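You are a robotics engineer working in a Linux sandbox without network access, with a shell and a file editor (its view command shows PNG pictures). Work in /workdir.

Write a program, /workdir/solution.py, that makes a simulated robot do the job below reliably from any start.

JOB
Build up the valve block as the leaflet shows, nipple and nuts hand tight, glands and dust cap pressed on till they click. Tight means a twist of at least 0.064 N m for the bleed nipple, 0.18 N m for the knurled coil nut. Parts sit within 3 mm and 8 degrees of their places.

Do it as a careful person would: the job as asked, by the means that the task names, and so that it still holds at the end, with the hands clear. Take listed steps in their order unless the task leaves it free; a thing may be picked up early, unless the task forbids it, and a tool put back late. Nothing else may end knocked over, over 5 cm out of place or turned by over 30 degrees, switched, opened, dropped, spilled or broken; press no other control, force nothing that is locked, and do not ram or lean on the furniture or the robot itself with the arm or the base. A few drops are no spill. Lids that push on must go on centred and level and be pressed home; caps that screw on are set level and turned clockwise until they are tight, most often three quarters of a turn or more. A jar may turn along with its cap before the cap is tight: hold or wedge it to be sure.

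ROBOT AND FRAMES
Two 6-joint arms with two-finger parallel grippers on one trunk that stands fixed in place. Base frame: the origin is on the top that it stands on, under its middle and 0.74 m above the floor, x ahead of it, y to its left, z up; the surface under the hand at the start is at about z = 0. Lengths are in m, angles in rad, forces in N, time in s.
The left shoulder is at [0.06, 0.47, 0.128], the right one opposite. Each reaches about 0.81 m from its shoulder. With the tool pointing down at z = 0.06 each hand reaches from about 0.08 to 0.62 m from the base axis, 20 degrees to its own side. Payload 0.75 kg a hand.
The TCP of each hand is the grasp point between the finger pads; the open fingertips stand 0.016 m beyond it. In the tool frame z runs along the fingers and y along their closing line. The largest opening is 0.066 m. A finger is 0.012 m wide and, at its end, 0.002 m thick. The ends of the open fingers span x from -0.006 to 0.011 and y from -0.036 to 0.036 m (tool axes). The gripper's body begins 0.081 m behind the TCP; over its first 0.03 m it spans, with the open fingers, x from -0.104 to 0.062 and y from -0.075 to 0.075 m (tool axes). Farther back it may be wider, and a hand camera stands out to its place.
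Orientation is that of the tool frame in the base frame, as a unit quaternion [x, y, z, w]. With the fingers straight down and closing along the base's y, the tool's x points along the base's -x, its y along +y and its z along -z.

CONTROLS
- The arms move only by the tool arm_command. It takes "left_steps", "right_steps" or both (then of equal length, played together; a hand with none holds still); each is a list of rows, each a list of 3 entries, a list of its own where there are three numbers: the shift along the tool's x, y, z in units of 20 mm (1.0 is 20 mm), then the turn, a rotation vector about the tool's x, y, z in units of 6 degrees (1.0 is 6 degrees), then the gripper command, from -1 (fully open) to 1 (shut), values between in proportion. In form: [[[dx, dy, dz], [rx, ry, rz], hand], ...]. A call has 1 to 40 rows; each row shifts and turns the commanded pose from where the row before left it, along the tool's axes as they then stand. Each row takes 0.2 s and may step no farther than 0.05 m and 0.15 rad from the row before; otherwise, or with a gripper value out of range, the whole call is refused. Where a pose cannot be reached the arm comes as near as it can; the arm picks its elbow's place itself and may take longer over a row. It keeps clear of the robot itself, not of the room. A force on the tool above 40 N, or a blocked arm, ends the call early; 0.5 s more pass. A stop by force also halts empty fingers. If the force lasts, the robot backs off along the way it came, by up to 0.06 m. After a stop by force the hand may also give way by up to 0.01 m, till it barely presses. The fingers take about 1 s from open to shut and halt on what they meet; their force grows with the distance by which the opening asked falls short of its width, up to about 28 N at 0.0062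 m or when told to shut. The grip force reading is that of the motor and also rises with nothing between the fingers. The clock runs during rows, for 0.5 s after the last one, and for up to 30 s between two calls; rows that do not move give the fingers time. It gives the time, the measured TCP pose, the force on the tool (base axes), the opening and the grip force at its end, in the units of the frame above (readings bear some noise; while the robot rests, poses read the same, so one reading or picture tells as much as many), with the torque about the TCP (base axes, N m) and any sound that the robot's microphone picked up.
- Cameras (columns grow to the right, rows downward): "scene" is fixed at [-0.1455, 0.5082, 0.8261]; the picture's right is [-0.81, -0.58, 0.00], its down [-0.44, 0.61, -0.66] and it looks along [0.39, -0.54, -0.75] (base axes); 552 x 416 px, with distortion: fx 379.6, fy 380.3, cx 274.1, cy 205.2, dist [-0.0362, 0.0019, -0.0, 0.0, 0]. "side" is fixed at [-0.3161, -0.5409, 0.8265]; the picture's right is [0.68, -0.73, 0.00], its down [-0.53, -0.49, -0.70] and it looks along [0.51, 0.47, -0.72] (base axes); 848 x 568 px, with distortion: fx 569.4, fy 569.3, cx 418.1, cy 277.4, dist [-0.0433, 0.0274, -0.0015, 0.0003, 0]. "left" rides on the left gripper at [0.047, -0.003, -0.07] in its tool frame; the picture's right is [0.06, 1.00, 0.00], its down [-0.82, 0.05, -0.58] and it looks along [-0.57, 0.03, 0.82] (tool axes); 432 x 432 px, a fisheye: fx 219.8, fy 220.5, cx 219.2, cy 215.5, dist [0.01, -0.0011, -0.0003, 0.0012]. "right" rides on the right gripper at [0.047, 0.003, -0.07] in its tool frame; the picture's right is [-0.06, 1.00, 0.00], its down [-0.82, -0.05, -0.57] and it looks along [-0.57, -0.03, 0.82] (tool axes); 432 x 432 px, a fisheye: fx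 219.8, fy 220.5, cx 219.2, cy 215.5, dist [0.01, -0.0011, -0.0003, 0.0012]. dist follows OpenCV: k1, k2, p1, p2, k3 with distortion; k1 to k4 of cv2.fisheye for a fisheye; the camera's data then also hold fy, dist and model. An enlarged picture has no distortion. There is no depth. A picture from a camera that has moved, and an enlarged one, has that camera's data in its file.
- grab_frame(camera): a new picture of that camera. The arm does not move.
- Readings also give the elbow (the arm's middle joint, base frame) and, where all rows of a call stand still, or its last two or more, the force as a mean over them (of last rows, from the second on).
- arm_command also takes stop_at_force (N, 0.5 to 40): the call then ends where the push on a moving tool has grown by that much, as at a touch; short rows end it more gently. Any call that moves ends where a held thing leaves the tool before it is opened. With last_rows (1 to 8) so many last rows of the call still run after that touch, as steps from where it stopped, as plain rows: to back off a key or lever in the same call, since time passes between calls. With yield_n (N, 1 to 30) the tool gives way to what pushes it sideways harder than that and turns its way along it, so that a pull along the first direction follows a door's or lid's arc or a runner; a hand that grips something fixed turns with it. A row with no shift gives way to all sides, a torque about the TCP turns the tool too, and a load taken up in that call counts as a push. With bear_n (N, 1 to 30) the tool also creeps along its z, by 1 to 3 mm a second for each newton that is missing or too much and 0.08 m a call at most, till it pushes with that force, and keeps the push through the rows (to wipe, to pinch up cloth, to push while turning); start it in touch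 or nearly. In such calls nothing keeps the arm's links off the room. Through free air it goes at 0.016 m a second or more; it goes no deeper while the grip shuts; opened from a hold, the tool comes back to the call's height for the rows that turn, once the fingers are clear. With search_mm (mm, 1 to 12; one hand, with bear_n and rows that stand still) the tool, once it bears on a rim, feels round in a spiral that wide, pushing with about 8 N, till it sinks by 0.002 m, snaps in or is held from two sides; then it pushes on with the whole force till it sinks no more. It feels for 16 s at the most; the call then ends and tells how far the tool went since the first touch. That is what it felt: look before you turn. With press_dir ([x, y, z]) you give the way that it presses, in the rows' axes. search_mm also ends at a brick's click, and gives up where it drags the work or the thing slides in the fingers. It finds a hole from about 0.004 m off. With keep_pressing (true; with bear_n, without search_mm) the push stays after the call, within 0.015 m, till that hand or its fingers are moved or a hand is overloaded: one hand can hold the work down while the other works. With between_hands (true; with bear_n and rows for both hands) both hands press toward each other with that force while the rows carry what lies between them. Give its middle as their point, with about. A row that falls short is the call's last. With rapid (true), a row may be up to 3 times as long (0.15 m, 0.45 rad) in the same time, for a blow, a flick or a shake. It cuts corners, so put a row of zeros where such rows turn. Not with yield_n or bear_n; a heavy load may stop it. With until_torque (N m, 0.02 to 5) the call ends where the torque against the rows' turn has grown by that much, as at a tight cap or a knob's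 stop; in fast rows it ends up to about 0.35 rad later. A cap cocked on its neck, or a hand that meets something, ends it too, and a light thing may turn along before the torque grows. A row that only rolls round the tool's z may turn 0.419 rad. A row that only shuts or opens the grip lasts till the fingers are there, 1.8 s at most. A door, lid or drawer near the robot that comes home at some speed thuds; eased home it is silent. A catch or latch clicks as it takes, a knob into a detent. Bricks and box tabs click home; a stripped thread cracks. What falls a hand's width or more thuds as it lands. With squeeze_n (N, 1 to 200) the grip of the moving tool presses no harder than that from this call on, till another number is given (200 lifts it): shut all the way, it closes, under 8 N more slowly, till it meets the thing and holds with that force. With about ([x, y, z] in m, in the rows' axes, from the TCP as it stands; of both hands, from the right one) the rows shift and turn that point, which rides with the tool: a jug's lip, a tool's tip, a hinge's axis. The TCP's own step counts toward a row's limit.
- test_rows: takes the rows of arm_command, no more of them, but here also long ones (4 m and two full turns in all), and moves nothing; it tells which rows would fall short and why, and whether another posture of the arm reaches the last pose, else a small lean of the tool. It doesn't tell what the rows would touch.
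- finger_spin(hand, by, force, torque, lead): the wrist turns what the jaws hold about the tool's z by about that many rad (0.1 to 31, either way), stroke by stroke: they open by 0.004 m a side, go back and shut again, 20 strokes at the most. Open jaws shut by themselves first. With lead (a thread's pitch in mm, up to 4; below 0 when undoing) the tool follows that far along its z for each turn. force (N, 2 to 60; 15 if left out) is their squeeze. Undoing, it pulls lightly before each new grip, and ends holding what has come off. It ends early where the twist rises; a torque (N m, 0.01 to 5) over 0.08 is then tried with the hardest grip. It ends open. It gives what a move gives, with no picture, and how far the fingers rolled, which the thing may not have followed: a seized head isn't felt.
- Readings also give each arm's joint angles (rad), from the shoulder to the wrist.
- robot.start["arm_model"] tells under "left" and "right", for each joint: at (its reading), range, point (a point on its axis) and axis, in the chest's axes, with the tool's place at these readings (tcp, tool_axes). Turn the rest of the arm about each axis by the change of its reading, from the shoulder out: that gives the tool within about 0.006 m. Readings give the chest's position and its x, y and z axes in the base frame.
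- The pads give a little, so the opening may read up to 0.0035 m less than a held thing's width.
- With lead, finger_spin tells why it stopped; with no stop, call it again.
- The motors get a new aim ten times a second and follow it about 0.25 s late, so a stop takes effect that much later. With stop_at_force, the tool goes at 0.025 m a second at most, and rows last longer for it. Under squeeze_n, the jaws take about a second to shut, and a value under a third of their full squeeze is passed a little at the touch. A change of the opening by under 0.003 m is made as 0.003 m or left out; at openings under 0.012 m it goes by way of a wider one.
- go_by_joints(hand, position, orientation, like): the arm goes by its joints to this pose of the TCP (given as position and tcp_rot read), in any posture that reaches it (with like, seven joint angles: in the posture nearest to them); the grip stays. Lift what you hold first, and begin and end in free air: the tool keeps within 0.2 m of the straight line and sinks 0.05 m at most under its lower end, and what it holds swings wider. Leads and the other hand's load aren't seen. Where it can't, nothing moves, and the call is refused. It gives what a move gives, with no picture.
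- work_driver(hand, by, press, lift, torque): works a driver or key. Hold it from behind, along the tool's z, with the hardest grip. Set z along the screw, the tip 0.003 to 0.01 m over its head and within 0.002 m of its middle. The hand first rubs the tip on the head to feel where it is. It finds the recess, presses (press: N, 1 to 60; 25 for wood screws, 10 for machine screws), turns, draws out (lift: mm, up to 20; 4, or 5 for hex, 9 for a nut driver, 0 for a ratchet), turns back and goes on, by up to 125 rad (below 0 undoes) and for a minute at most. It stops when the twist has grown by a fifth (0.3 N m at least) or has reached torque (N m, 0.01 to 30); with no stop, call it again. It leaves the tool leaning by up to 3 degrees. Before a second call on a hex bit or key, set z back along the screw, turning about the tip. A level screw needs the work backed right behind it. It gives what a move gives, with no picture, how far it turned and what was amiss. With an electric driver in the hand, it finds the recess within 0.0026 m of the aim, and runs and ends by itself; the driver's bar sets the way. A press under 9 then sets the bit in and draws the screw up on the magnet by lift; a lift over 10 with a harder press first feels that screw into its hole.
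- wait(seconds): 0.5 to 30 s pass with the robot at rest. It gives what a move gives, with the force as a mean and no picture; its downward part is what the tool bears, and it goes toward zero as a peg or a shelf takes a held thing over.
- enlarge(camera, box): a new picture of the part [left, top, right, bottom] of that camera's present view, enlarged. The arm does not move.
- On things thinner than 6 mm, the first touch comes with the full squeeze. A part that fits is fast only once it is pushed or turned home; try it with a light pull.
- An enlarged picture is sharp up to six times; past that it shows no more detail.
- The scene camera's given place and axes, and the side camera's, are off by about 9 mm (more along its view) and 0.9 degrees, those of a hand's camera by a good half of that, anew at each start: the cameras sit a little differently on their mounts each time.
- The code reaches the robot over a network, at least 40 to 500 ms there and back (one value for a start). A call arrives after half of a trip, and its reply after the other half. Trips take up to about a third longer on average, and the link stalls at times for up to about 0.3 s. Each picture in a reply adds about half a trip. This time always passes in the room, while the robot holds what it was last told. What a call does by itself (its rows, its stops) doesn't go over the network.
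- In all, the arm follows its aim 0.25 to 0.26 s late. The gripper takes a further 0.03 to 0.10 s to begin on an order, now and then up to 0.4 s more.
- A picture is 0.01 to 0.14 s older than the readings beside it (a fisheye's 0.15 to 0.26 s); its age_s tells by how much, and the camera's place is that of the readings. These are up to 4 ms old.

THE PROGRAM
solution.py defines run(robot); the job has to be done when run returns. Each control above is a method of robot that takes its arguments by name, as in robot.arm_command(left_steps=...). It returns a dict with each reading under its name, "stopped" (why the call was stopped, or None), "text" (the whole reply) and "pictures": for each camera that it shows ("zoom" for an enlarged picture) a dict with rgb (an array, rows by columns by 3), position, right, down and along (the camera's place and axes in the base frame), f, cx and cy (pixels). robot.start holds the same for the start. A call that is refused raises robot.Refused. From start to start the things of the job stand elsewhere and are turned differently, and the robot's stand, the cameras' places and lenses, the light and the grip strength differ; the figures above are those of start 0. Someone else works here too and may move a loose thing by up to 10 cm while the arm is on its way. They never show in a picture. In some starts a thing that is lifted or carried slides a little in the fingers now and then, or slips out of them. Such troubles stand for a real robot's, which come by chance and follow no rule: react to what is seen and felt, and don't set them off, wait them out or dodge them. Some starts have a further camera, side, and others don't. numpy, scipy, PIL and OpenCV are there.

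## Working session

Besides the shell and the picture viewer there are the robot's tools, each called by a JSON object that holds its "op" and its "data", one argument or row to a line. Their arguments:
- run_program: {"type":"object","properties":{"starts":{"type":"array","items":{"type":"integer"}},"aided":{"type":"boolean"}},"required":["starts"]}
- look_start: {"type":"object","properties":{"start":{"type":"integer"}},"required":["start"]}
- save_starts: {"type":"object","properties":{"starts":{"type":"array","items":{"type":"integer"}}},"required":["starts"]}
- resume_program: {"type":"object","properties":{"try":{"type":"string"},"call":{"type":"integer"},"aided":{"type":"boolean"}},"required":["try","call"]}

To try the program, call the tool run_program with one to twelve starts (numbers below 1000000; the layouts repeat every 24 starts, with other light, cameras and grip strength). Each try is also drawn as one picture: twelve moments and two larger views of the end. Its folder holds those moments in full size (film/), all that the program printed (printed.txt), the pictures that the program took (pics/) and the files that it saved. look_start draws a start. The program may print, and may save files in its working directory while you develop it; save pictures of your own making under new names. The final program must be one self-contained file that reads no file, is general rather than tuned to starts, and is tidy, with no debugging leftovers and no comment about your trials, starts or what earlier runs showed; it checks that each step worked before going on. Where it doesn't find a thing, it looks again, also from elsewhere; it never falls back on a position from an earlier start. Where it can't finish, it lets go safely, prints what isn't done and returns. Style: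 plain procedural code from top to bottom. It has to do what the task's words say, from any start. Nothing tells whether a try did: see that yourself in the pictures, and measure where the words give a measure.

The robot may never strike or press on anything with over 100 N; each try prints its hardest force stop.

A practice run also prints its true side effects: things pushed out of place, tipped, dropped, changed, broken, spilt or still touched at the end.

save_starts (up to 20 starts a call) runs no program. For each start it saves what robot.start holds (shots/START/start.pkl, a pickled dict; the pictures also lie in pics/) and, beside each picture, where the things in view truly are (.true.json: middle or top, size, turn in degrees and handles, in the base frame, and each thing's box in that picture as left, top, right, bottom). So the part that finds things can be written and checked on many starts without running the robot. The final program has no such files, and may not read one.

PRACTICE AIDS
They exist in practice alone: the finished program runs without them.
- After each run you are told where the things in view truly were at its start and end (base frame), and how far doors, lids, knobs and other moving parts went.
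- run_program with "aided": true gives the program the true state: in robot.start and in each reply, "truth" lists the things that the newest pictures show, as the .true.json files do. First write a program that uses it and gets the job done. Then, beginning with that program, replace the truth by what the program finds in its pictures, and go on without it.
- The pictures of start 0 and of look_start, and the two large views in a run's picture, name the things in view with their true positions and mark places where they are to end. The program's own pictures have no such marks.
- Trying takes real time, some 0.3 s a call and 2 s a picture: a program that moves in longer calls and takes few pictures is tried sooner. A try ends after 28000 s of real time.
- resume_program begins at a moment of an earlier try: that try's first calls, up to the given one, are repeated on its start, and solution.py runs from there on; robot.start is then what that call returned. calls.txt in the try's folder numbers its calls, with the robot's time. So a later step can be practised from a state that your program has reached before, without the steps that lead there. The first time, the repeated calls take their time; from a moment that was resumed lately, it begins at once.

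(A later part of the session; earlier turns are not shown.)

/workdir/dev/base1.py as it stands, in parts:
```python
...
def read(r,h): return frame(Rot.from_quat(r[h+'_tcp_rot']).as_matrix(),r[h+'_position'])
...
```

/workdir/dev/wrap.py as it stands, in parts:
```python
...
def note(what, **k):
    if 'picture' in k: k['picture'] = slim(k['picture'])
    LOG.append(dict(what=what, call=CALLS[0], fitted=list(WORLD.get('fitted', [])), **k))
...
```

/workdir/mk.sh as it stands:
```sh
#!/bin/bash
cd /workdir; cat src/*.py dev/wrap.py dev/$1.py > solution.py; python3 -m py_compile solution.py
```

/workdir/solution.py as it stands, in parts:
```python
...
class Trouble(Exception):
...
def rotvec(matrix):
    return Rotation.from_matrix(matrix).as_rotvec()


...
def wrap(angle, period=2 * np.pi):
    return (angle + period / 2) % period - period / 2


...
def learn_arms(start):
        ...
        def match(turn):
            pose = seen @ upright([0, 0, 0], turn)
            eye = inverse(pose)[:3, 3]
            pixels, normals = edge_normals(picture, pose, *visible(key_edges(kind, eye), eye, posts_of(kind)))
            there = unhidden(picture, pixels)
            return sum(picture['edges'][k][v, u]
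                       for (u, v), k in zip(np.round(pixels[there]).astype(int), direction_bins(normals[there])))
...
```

```bash
cd /workdir
cat > dev/show.py <<'E'
import pickle,sys,re,glob
for f in sorted(glob.glob('/workdir/src/*.py')): exec(open(f).read())
np.set_printoptions(precision=1,suppress=True,linewidth=220)
def load(run):
    D=pickle.load(open(f'/workdir/runs/{run}/log.pkl','rb')); learn_arms(D['start']); return D
def extra(t):
    keep=[l for l in t.split('\n') if l and not re.match(r'(clock|left_|right_|chest)',l)]
    return ' | '.join(keep)
def show(run,verbose=False,a=0,b=9999):
    D=load(run); last=None
    for l in D['log']:
        w=l['what']
        if w=='call' and l['name']!='enlarge':
            o=l['out']; h=l['args'].get('hand') or [k for k in l['args'] if k.endswith('steps')][0][:-6] if l['name']!='wait' else 'left'; last=(o,h)
        if not a<=l['call']<=b: continue
        if w=='call':
            if l['name']=='enlarge': continue
            x=extra(o['text'])
            if verbose: print(l['call'],'%.0f'%o['clock'],l['name'][:3],list(l['args'].values()) if l['name']=='arm_command' else '',np.array(o[h+'_position'])*1000,np.array(o[h+'_force']),'%.2f'%o[h+'_wrist_torque'][2],'%.1f %.0f'%(o[h+'_opening']*1000,o[h+'_finger_force']),x)
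            elif x: print(l['call'],l['name'],x)
        elif w in('survey','state'): 
            if w=='state': print(l['call'],'---',l['tag'])
        else:
            s=[]
            for k,v in l.items():
                if k in('what','call','fitted','picture','sunk','before','now','foot') or k=='pose' and w!='look' and w!='check': continue
                if isinstance(v,np.ndarray) and v.shape==(4,4): v=np.r_[v[:3,3]*1000,np.degrees(rotvec(v[:3,:3]))] if k!='held' else v[:3,3]*1000
                elif isinstance(v,np.ndarray): v=v*1000
                elif isinstance(v,float): v='%.1f'%(v*1000) if k in('width','to','z') else '%.2f'%v
                s.append('%s=%s'%(k,v))
            if w in('lower','bear','enter') and last: s.append('F=%s'%np.array(last[0][last[1]+'_force']))
            print(l['call'],w,*s)
if __name__=='__main__':
    a=sys.argv[1:]; show(a[0],len(a)>1 and a[1]=='v',*map(int,a[2:]))
E
python3 dev/show.py 008_start0; python3 dev/show.py 008_start6
```

```text
3 arm_command right joints allow a turn about the tool's z of: [2.967, -2.967]
4 arm_command left joints allow a turn about the tool's z of: [4.189, -1.745]
6 arm_command left joints allow a turn about the tool's z of: [5.411, -0.698]
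8 arm_command left joints allow a turn about the tool's z of: [4.538, -1.571]
10 arm_command left joints allow a turn about the tool's z of: [3.316, -2.618]
12 arm_command left joints allow a turn about the tool's z of: [2.967, -2.967]
14 arm_command left joints allow a turn about the tool's z of: [2.443, -3.491]
16 arm_command left joints allow a turn about the tool's z of: [2.094, -4.014]
18 arm_command left joints allow a turn about the tool's z of: [0.524, -5.411]
20 arm_command left joints allow a turn about the tool's z of: [1.047, -4.887]
22 arm_command left joints allow a turn about the tool's z of: [3.491, -2.443]
24 arm_command left joints allow a turn about the tool's z of: [3.491, -2.443]
25 arm_command right joints allow a turn about the tool's z of: [1.745, -4.189]
27 arm_command right joints allow a turn about the tool's z of: [0.698, -5.411]
29 arm_command right joints allow a turn about the tool's z of: [1.571, -4.538]
31 arm_command right joints allow a turn about the tool's z of: [2.618, -3.316]
33 arm_command right joints allow a turn about the tool's z of: [2.967, -2.967]
35 arm_command right joints allow a turn about the tool's z of: [3.491, -2.443]
37 arm_command right joints allow a turn about the tool's z of: [3.84, -2.094]
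39 arm_command right joints allow a turn about the tool's z of: [5.411, -0.524]
41 arm_command right joints allow a turn about the tool's z of: [4.887, -1.047]
43 arm_command right joints allow a turn about the tool's z of: [2.443, -3.665]
45 arm_command right joints allow a turn about the tool's z of: [2.269, -3.665]
48 arm_command right joints allow a turn about the tool's z of: [1.92, -4.014]
51 arm_command right joints allow a turn about the tool's z of: [1.396, -4.538]
54 arm_command right joints allow a turn about the tool's z of: [2.094, -4.014]
55 arm_command left joints allow a turn about the tool's z of: [3.665, -2.269]
58 arm_command left joints allow a turn about the tool's z of: [4.014, -1.92]
61 arm_command left joints allow a turn about the tool's z of: [4.538, -1.396]
63 --- survey
64 arm_command left joints allow a turn about the tool's z of: [2.269, -3.665]
65 look kind=piston pose=[ 85.6 169.7   0.5  -0.1   0.  -99.7] share=0.64
65 plan kind=piston cost=0.16 hand=left lean=0 take=3.40 put=3.40
66 arm_command left joints allow a turn about the tool's z of: [1.571, -4.363]
67 arm_command left joints allow a turn about the tool's z of: [1.571, -4.363]
68 arm_command left joints allow a turn about the tool's z of: [1.571, -4.363]
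69 arm_command left joints allow a turn about the tool's z of: [1.571, -4.363]
69 grip kind=piston m0=[ 0.  -0.4 -0.5] m1=[ 0.8 -1.   1. ] width=11.2 held=[ 2.6 -0.1 52. ]
70 arm_command left joints allow a turn about the tool's z of: [1.571, -4.363]
71 arm_command left joints allow a turn about the tool's z of: [1.396, -4.538]
72 held kind=piston share=0.66 change=[ 0.  -0.3  1.   0.1 -0.1  0. ]
73 block share=0.86 change=[ 0.4 -0.5 -0.3 -0.1 -0.   0. ]
74 arm_command left joints allow a turn about the tool's z of: [1.396, -4.538]
75 arm_command left joints allow a turn about the tool's z of: [1.396, -4.538]
75 enter miss=[ 0.4 -0.3 -0.7] gap=[-0.1 -0.1 -3.7] F=[0.  0.2 2.5]
76 arm_command left joints allow a turn about the tool's z of: [1.396, -4.538]
76 lower to=34.0 gap=[-0.5 -0.2 33.6] F=[ 0.2 -1.5  1. ]
77 arm_command left joints allow a turn about the tool's z of: [1.396, -4.538]
77 lower to=30.0 gap=[-0.2  0.1 30.8] F=[ 1.  -4.4  1.1]
78 arm_command left joints allow a turn about the tool's z of: [1.396, -4.538]
78 lower to=26.0 gap=[ 0.   0.2 25.4] F=[ 0.  -1.9  0.7]
79 arm_command left joints allow a turn about the tool's z of: [1.396, -4.538]
79 lower to=22.0 gap=[-0.3 -0.1 21.3] F=[ 0.5 -0.7  1.1]
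80 arm_command left joints allow a turn about the tool's z of: [1.396, -4.538]
80 lower to=18.0 gap=[-0.4  0.  18.2] F=[-0.6 -1.8  6.9]
81 arm_command left joints allow a turn about the tool's z of: [1.396, -4.538]
81 lower to=14.0 gap=[-0.3 -0.4 18.1] F=[ 0.5 -1.  12.9]
82 arm_command left joints allow a turn about the tool's z of: [1.396, -4.538]
82 lower to=10.0 gap=[-0.2 -0.8 18.1] F=[-0.6  4.6 19.3]
83 arm_command left joints allow a turn about the tool's z of: [1.396, -4.538]
83 bear f=8 z=18.0 F=[ 0.5 -0.6 14. ]
84 arm_command left joints allow a turn about the tool's z of: [1.396, -4.538]
84 bear f=14 z=17.8 F=[ 0.6 -3.6 20.1]
85 arm_command left joints allow a turn about the tool's z of: [1.396, -4.538]
86 arm_command left joints allow a turn about the tool's z of: [1.396, -4.538]
87 arm_command left joints allow a turn about the tool's z of: [1.396, -4.538]
88 arm_command left joints allow a turn about the tool's z of: [1.396, -4.538]
89 after kind=piston
89 --- piston
90 arm_command left joints allow a turn about the tool's z of: [1.92, -4.014]
91 look kind=piston pose=[ 70.2 243.    0.1   0.    0.1 -79.1] share=0.65
91 plan kind=piston cost=0.37 hand=left lean=0 take=4.97 put=6.02
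92 arm_command left joints allow a turn about the tool's z of: [3.142, -2.793]
93 arm_command left joints allow a turn about the tool's z of: [3.142, -2.793]
94 arm_command left joints allow a turn about the tool's z of: [3.142, -2.793]
94 grip kind=piston m0=[-0.4  0.5 -0.4] m1=[-0.2  0.3  0.1] width=11.0 held=[ 2.4  0.1 50.4]
95 arm_command left joints allow a turn about the tool's z of: [3.142, -2.793]
96 arm_command left joints allow a turn about the tool's z of: [4.014, -1.92]
97 held kind=piston share=0.53 change=[ 2.8 -0.3  0.7  0.   0.6  0. ]
98 block share=0.83 change=[0.5 0.3 0.1 0.  0.1 0. ]
99 arm_command left joints allow a turn about the tool's z of: [4.014, -1.92]
100 arm_command left joints allow a turn about the tool's z of: [4.014, -1.92]
101 arm_command left joints allow a turn about the tool's z of: [4.014, -1.92]
102 arm_command left joints allow a turn about the tool's z of: [4.014, -1.92]
103 arm_command left joints allow a turn about the tool's z of: [4.014, -1.92]
103 enter miss=[ 0.  -0.2  0.3] gap=[ 0.1 -1.3 -0.2] F=[-0.3 -0.8  1.9]
104 arm_command left joints allow a turn about the tool's z of: [4.014, -1.92]
104 lower to=34.0 gap=[ 0.4  0.2 36.8] F=[ 0.3 -1.4  2. ]
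105 arm_command left joints allow a turn about the tool's z of: [4.014, -1.92]
105 lower to=30.0 gap=[ 0.2  0.  32. ] F=[ 0.2 -0.1  1.3]
106 arm_command left joints allow a turn about the tool's z of: [4.014, -1.92]
106 lower to=26.0 gap=[ 0.1 -0.3 29.2] F=[-0.7  2.7  2. ]
107 arm_command left joints allow a turn about the tool's z of: [4.014, -1.92]
107 lower to=22.0 gap=[ 0.1 -0.  23.6] F=[-0.4  5.6 -0.5]
108 arm_command left joints allow a turn about the tool's z of: [4.014, -1.92]
108 lower to=18.0 gap=[-0.  -0.3 20.9] F=[-0.1 -0.6  2.2]
109 arm_command left joints allow a turn about the tool's z of: [4.014, -1.92]
109 lower to=14.0 gap=[-0.  -0.4 17.4] F=[0.4 0.1 2.9]
110 arm_command left joints allow a turn about the tool's z of: [4.014, -1.92]
110 lower to=10.0 gap=[ 0.4 -1.1 17.1] F=[0.5 3.4 9.4]
111 arm_command left joints allow a turn about the tool's z of: [4.014, -1.92]
111 bear f=8 z=17.1 F=[ 1.4 -4.3 10.9]
112 arm_command left joints allow a turn about the tool's z of: [4.014, -1.92]
112 bear f=14 z=17.2 F=[ 1.8 -6.3 18. ]
113 arm_command left joints allow a turn about the tool's z of: [4.014, -1.92]
114 arm_command left joints allow a turn about the tool's z of: [4.014, -1.92]
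115 arm_command left joints allow a turn about the tool's z of: [4.014, -1.92]
116 arm_command left joints allow a turn about the tool's z of: [4.189, -1.92]
117 after kind=piston
117 --- piston
118 arm_command left joints allow a turn about the tool's z of: [4.189, -1.745]
119 look kind=gland pose=[117.6 105.9   0.3   0.   -0.  -83.8] share=0.64
119 plan kind=gland cost=1.05 hand=left lean=-0.12 take=5.50 put=5.50
120 arm_command left joints allow a turn about the tool's z of: [3.665, -2.269]
121 arm_command left joints allow a turn about the tool's z of: [3.665, -2.269]
122 arm_command left joints allow a turn about the tool's z of: [3.665, -2.269]
123 arm_command left joints allow a turn about the tool's z of: [3.665, -2.269]
124 arm_command left joints allow a turn about the tool's z of: [3.665, -2.269]
124 grip kind=gland m0=[ 0.5 -0.5  1.6] m1=[ 0.2 -1.1  1. ] width=36.5 held=[ 4.7  0.  26.1]
125 arm_command left joints allow a turn about the tool's z of: [3.665, -2.269]
126 arm_command left joints allow a turn about the tool's z of: [3.665, -2.443]
127 held kind=gland share=0.71 change=[ 0.7 -0.3  1.3  0.2 -0.6 -0. ]
128 block share=0.81 change=[ 0.8 -0.7 -0.   0.   0.  -0. ]
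129 arm_command left joints allow a turn about the tool's z of: [3.665, -2.443]
130 arm_command left joints allow a turn about the tool's z of: [3.665, -2.443]
131 arm_command left joints allow a turn about the tool's z of: [3.665, -2.443]
132 arm_command left joints allow a turn about the tool's z of: [3.665, -2.443]
133 arm_command left joints allow a turn about the tool's z of: [3.665, -2.443]
134 arm_command left joints allow a turn about the tool's z of: [3.665, -2.443]
135 arm_command left joints allow a turn about the tool's z of: [3.665, -2.443]
136 arm_command left joints allow a turn about the tool's z of: [3.665, -2.443]
137 arm_command left joints allow a turn about the tool's z of: [3.665, -2.443]
137 enter miss=[-0.6 -0.4 -0.3] gap=[-0.5  0.5 -3.7] F=[0.4 4.  1.6]
138 arm_command left joints allow a turn about the tool's z of: [3.665, -2.443]
138 lower to=56.0 gap=[-0.2  0.3 57.1] F=[-0.6 -1.4  3.1]
139 arm_command left joints allow a turn about the tool's z of: [3.665, -2.443]
139 lower to=52.0 gap=[ 0.2  0.4 53. ] F=[ 0.4 -1.8  2.3]
140 arm_command left joints allow a turn about the tool's z of: [3.665, -2.443]
140 lower to=48.0 gap=[ 0.3 -0.1 50.3] F=[ 0.9 -1.4  3. ]
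141 arm_command left joints allow a turn about the tool's z of: [3.665, -2.443]
141 lower to=44.0 gap=[ 0.  -0.1 45.1] F=[-0.7 -2.   4.6]
142 arm_command left joints allow a turn about the tool's z of: [3.665, -2.443] | heard: snap
142 lower to=40.0 gap=[-0.1  0.3 43.8] F=[0.  1.3 9. ]
143 arm_command left joints allow a turn about the tool's z of: [3.665, -2.443]
143 lower to=36.0 gap=[ 0.   0.1 43.4] F=[-0.7  2.5 15.8]
144 arm_command left joints allow a turn about the tool's z of: [3.665, -2.443]
144 bear f=8 z=43.3 F=[ 1.6 -2.8  8.6]
145 arm_command left joints allow a turn about the tool's z of: [3.665, -2.443]
145 bear f=14 z=42.9 F=[ 1.8 -5.5 14.3]
146 arm_command left joints allow a turn about the tool's z of: [3.665, -2.443]
146 bear f=20 z=42.1 F=[  2.9 -10.5  20.6]
147 arm_command left joints allow a turn about the tool's z of: [3.665, -2.269]
147 bear f=26 z=41.6 F=[  3.4 -10.2  28.8]
148 arm_command left joints allow a turn about the tool's z of: [3.665, -2.443]
149 arm_command left joints allow a turn about the tool's z of: [3.665, -2.443]
150 arm_command left joints allow a turn about the tool's z of: [3.665, -2.269]
151 arm_command left joints allow a turn about the tool's z of: [3.665, -2.269]
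152 after kind=gland
152 --- gland
153 arm_command left joints allow a turn about the tool's z of: [3.491, -2.443]
154 look kind=gland pose=[143.7 279.8   0.    0.   -0.  -65.7] share=0.37
154 plan kind=gland cost=0.66 hand=left lean=0 take=5.50 put=5.50
155 arm_command left joints allow a turn about the tool's z of: [3.316, -2.618]
156 arm_command left joints allow a turn about the tool's z of: [3.316, -2.618]
157 arm_command left joints allow a turn about the tool's z of: [3.316, -2.618]
158 arm_command left joints allow a turn about the tool's z of: [3.316, -2.618]
159 arm_command left joints allow a turn about the tool's z of: [3.316, -2.618]
159 grip kind=gland m0=[ 0.3 -2.1  0.7] m1=[-0.6  0.7 -1. ] width=36.5 held=[ 1.8 -0.1 24.3]
160 arm_command left joints allow a turn about the tool's z of: [3.316, -2.618]
161 arm_command left joints allow a turn about the tool's z of: [3.491, -2.443]
162 held kind=gland share=0.58 change=[ 0.  -0.3  1.3  0.2 -0.9  0. ]
163 block share=0.91 change=[ 0.5  0.2  0.2 -0.1  0.  -0.1]
164 arm_command left joints allow a turn about the tool's z of: [3.491, -2.443]
165 arm_command left joints allow a turn about the tool's z of: [3.491, -2.443]
165 enter miss=[-0.3 -0.4  0.6] gap=[-0.1  0.1 -3.5] F=[-0.6  2.8  1.5]
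166 arm_command left joints allow a turn about the tool's z of: [3.491, -2.443]
166 lower to=56.0 gap=[-0.1  0.  56.3] F=[ 0.5 -1.2  1.9]
167 arm_command left joints allow a turn about the tool's z of: [3.491, -2.443]
167 lower to=52.0 gap=[-0.2  0.3 52.9] F=[ 0.1 -2.7  3.3]
168 arm_command left joints allow a turn about the tool's z of: [3.491, -2.443]
168 lower to=48.0 gap=[-0.1  0.1 49.2] F=[-0.2  1.4  1. ]
169 arm_command left joints allow a turn about the tool's z of: [3.491, -2.443]
169 lower to=44.0 gap=[ 0.2 -0.  45. ] F=[ 0.3 -2.4  2.4]
170 arm_command left joints allow a turn about the tool's z of: [3.491, -2.443]
170 lower to=40.0 gap=[ 0.2 -0.7 44.3] F=[-0.8 -2.2 11.4]
171 arm_command left joints allow a turn about the tool's z of: [3.491, -2.443] | heard: snap
171 lower to=36.0 gap=[-0.1 -0.3 43.1] F=[-0.4 -0.1 14.2]
172 arm_command left joints allow a turn about the tool's z of: [3.491, -2.443]
172 bear f=8 z=43.0 F=[ 1.6 -5.9 14.4]
173 arm_command left joints allow a turn about the tool's z of: [3.491, -2.443]
173 bear f=14 z=42.9 F=[ 0.4 -3.4 17.8]
174 arm_command left joints allow a turn about the tool's z of: [3.491, -2.443]
174 bear f=20 z=42.1 F=[ 2.1 -8.1 25. ]
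175 arm_command left joints allow a turn about the tool's z of: [3.491, -2.443]
175 bear f=26 z=42.1 F=[  2.2 -10.9  36.3]
176 arm_command left joints allow a turn about the tool's z of: [3.491, -2.443]
177 arm_command left joints allow a turn about the tool's z of: [3.491, -2.443]
178 arm_command left joints allow a turn about the tool's z of: [3.491, -2.443]
179 arm_command left joints allow a turn about the tool's z of: [3.491, -2.443]
180 after kind=gland
180 --- gland
3 arm_command right joints allow a turn about the tool's z of: [2.094, -4.014]
4 arm_command left joints allow a turn about the tool's z of: [4.189, -1.745]
6 arm_command left joints allow a turn about the tool's z of: [5.411, -0.698]
8 arm_command left joints allow a turn about the tool's z of: [4.538, -1.571]
10 arm_command left joints allow a turn about the tool's z of: [3.491, -2.618]
12 arm_command left joints allow a turn about the tool's z of: [2.967, -2.967]
14 arm_command left joints allow a turn about the tool's z of: [2.618, -3.491]
16 arm_command left joints allow a turn about the tool's z of: [2.094, -3.84]
18 arm_command left joints allow a turn about the tool's z of: [0.698, -5.236]
20 arm_command left joints allow a turn about the tool's z of: [1.222, -4.887]
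22 arm_command left joints allow a turn about the tool's z of: [3.665, -2.269]
24 arm_command left joints allow a turn about the tool's z of: [3.665, -2.443]
25 arm_command right joints allow a turn about the tool's z of: [1.745, -4.189]
27 arm_command right joints allow a turn about the tool's z of: [0.698, -5.411]
29 arm_command right joints allow a turn about the tool's z of: [1.571, -4.363]
31 arm_command right joints allow a turn about the tool's z of: [2.618, -3.316]
33 arm_command right joints allow a turn about the tool's z of: [2.967, -2.967]
35 arm_command right joints allow a turn about the tool's z of: [3.491, -2.443]
37 arm_command right joints allow a turn about the tool's z of: [3.84, -2.094]
39 arm_command right joints allow a turn about the tool's z of: [5.411, -0.524]
41 arm_command right joints allow a turn about the tool's z of: [4.887, -1.047]
43 arm_command right joints allow a turn about the tool's z of: [2.443, -3.665]
45 arm_command right joints allow a turn about the tool's z of: [2.269, -3.665]
48 arm_command right joints allow a turn about the tool's z of: [1.92, -4.014]
51 arm_command right joints allow a turn about the tool's z of: [1.396, -4.538]
54 arm_command right joints allow a turn about the tool's z of: [2.094, -4.014]
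55 arm_command left joints allow a turn about the tool's z of: [3.665, -2.269]
58 arm_command left joints allow a turn about the tool's z of: [4.014, -1.92]
61 arm_command left joints allow a turn about the tool's z of: [4.538, -1.396]
63 --- survey
64 arm_command left joints allow a turn about the tool's z of: [2.618, -3.491]
65 look kind=nipple pose=[328.3  77.9  21.6   0.    0.1 -89.1] share=0.75
65 plan kind=nipple cost=0.60 hand=left lean=0 take=5.25 put=0.00
66 arm_command left joints allow a turn about the tool's z of: [2.967, -2.967]
67 arm_command left joints allow a turn about the tool's z of: [2.967, -2.967]
68 arm_command left joints allow a turn about the tool's z of: [2.967, -2.967]
69 arm_command left joints allow a turn about the tool's z of: [2.967, -2.967]
70 arm_command left joints allow a turn about the tool's z of: [2.967, -2.967]
71 arm_command left joints allow a turn about the tool's z of: [2.967, -2.967]
71 grip kind=nipple m0=[ 0.2 -1.3  0.4] m1=[0.3 0.2 1.2] width=12.9 held=[ 2.8  0.  28.8]
72 arm_command left joints allow a turn about the tool's z of: [2.967, -2.967]
73 arm_command left joints allow a turn about the tool's z of: [4.363, -1.571]
74 held kind=nipple share=0.50 change=[-0.3 -0.1  0.4  0.1  0.3 -0.4]
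75 block share=0.83 change=[-0.4  0.1 -0.9 -0.   0.   0.1]
76 arm_command left joints allow a turn about the tool's z of: [4.363, -1.571]
77 arm_command left joints allow a turn about the tool's z of: [4.363, -1.571]
78 arm_command left joints allow a turn about the tool's z of: [4.363, -1.571]
79 arm_command left joints allow a turn about the tool's z of: [4.363, -1.571]
80 arm_command left joints allow a turn about the tool's z of: [4.363, -1.571]
81 arm_command left joints allow a turn about the tool's z of: [4.363, -1.571]
82 arm_command left joints allow a turn about the tool's z of: [4.363, -1.571]
83 arm_command left joints allow a turn about the tool's z of: [4.363, -1.571]
84 arm_command left joints allow a turn about the tool's z of: [4.363, -1.571]
84 enter miss=[ 0.5  0.7 -0.6] gap=[ 0.  -0.  -0.5] F=[-0.9  3.2  4. ]
85 arm_command left joints allow a turn about the tool's z of: [4.363, -1.571]
85 bear f=3 z=48.6 F=[ 0.4 -2.2  6.1]
86 arm_command left joints allow a turn about the tool's z of: [4.363, -1.571]
86 bear f=6 z=48.5 F=[-2.5  7.5  6.1]
87 after kind=nipple
87 --- spin
88 finger_spin fingers rolled: 4.067 | strokes: 5 | stopped: the arm has no room for the strokes
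88 spin z=51.5
90 finger_spin fingers rolled: 0.768 | strokes: 3 | stopped: the arm has no room for the strokes
90 spin z=50.5
92 finger_spin fingers rolled: 0.052 | strokes: 3 | stopped: the arm has no room for the strokes
92 spin z=50.9
94 finger_spin fingers rolled: 0.698 | strokes: 3 | stopped: the arm has no room for the strokes
94 spin z=49.8
96 arm_command left joints allow a turn about the tool's z of: [0.0, -6.109]
97 arm_command left joints allow a turn about the tool's z of: [0.0, -6.109]
98 arm_command left joints allow a turn about the tool's z of: [0.0, -6.109]
99 arm_command left joints allow a turn about the tool's z of: [0.0, -6.109]
101 arm_command left joints allow a turn about the tool's z of: [0.175, -5.76]
102 after kind=nipple
102 --- nipple
103 arm_command left joints allow a turn about the tool's z of: [3.84, -2.269]
104 look kind=cap pose=[ -3.8 295.2   0.1  -0.   -0.  -80.1] share=0.87
104 plan kind=cap cost=0.14 hand=left lean=0 take=5.76 put=0.00
105 arm_command left joints allow a turn about the tool's z of: [4.363, -1.571]
106 arm_command left joints allow a turn about the tool's z of: [4.363, -1.571]
107 arm_command left hand out of reach, approached as far as the arm can: row 1 (row 1: the arm would meet the robot's body; short by 0.011 m and 0.035 rad) | left joints allow a turn about the tool's z of: [4.363, -1.571]
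108 arm_command left hand out of reach, approached as far as the arm can: row 1 (row 1: the arm would meet the robot's body; short by 0.014 m and 0.052 rad) | left joints allow a turn about the tool's z of: [4.363, -1.571]
109 arm_command left hand out of reach, approached as far as the arm can: row 1 (row 1: the arm would meet the robot's body; short by 0.015 m and 0.052 rad) | left joints allow a turn about the tool's z of: [4.363, -1.571]
110 arm_command left joints allow a turn about the tool's z of: [4.363, -1.571]
110 grip kind=cap m0=[0.7 1.5 0.1] m1=[ 0.9  2.4 -2.1] width=10.4 held=[ 2.6 -0.  17.9]
111 arm_command left joints allow a turn about the tool's z of: [4.363, -1.571]
112 arm_command left joints allow a turn about the tool's z of: [4.538, -1.571]
113 held kind=cap share=0.61 change=[-1.4 -0.1  0.2  0.1  1.1 -0. ]
114 block share=0.77 change=[-0.9 -0.1 -0.5  0.  -0.   0. ]
115 arm_command left joints allow a turn about the tool's z of: [4.538, -1.571]
116 arm_command left joints allow a turn about the tool's z of: [4.538, -1.571]
117 arm_command left joints allow a turn about the tool's z of: [4.538, -1.571]
118 arm_command left joints allow a turn about the tool's z of: [4.538, -1.571]
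119 arm_command left joints allow a turn about the tool's z of: [4.363, -1.571]
120 arm_command left joints allow a turn about the tool's z of: [4.363, -1.571]
121 arm_command left joints allow a turn about the tool's z of: [4.363, -1.571]
122 arm_command left joints allow a turn about the tool's z of: [4.363, -1.571]
123 arm_command left joints allow a turn about the tool's z of: [4.538, -1.571]
123 enter miss=[-0.4  1.1  0.4] gap=[-0.4  0.6  1.6] F=[-1.3  6.7  1.9]
124 arm_command left joints allow a turn about the tool's z of: [4.363, -1.571]
124 lower to=70.0 gap=[ 0.3 -0.6 74. ] F=[-0.2  1.7  3. ]
125 arm_command left joints allow a turn about the tool's z of: [4.363, -1.571]
125 lower to=66.0 gap=[-0.2 -0.2 68.5] F=[ 1.2 -3.6  2.8]
126 arm_command left joints allow a turn about the tool's z of: [4.538, -1.571]
126 lower to=62.0 gap=[ 0.1 -0.6 68.1] F=[0.1 1.1 7.1]
127 arm_command left joints allow a turn about the tool's z of: [4.538, -1.571]
128 arm_command left joints allow a turn about the tool's z of: [4.538, -1.571] | heard: snap
128 bear f=8 z=67.2 F=[  1.8 -11.9  13.2]
129 arm_command left joints allow a turn about the tool's z of: [4.538, -1.571]
129 bear f=14 z=66.9 F=[ 1.4 -9.1 16.3]
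130 arm_command left joints allow a turn about the tool's z of: [4.538, -1.571]
130 bear f=20 z=66.6 F=[-1.4 -1.1 20.1]
131 arm_command left joints allow a turn about the tool's z of: [4.538, -1.571]
131 bear f=26 z=66.3 F=[ 1.6 -8.3 26.2]
132 arm_command left joints allow a turn about the tool's z of: [4.538, -1.571]
133 arm_command left joints allow a turn about the tool's z of: [4.538, -1.571]
134 arm_command left joints allow a turn about the tool's z of: [4.538, -1.571]
135 arm_command left joints allow a turn about the tool's z of: [4.538, -1.571]
136 after kind=cap
136 --- cap
```

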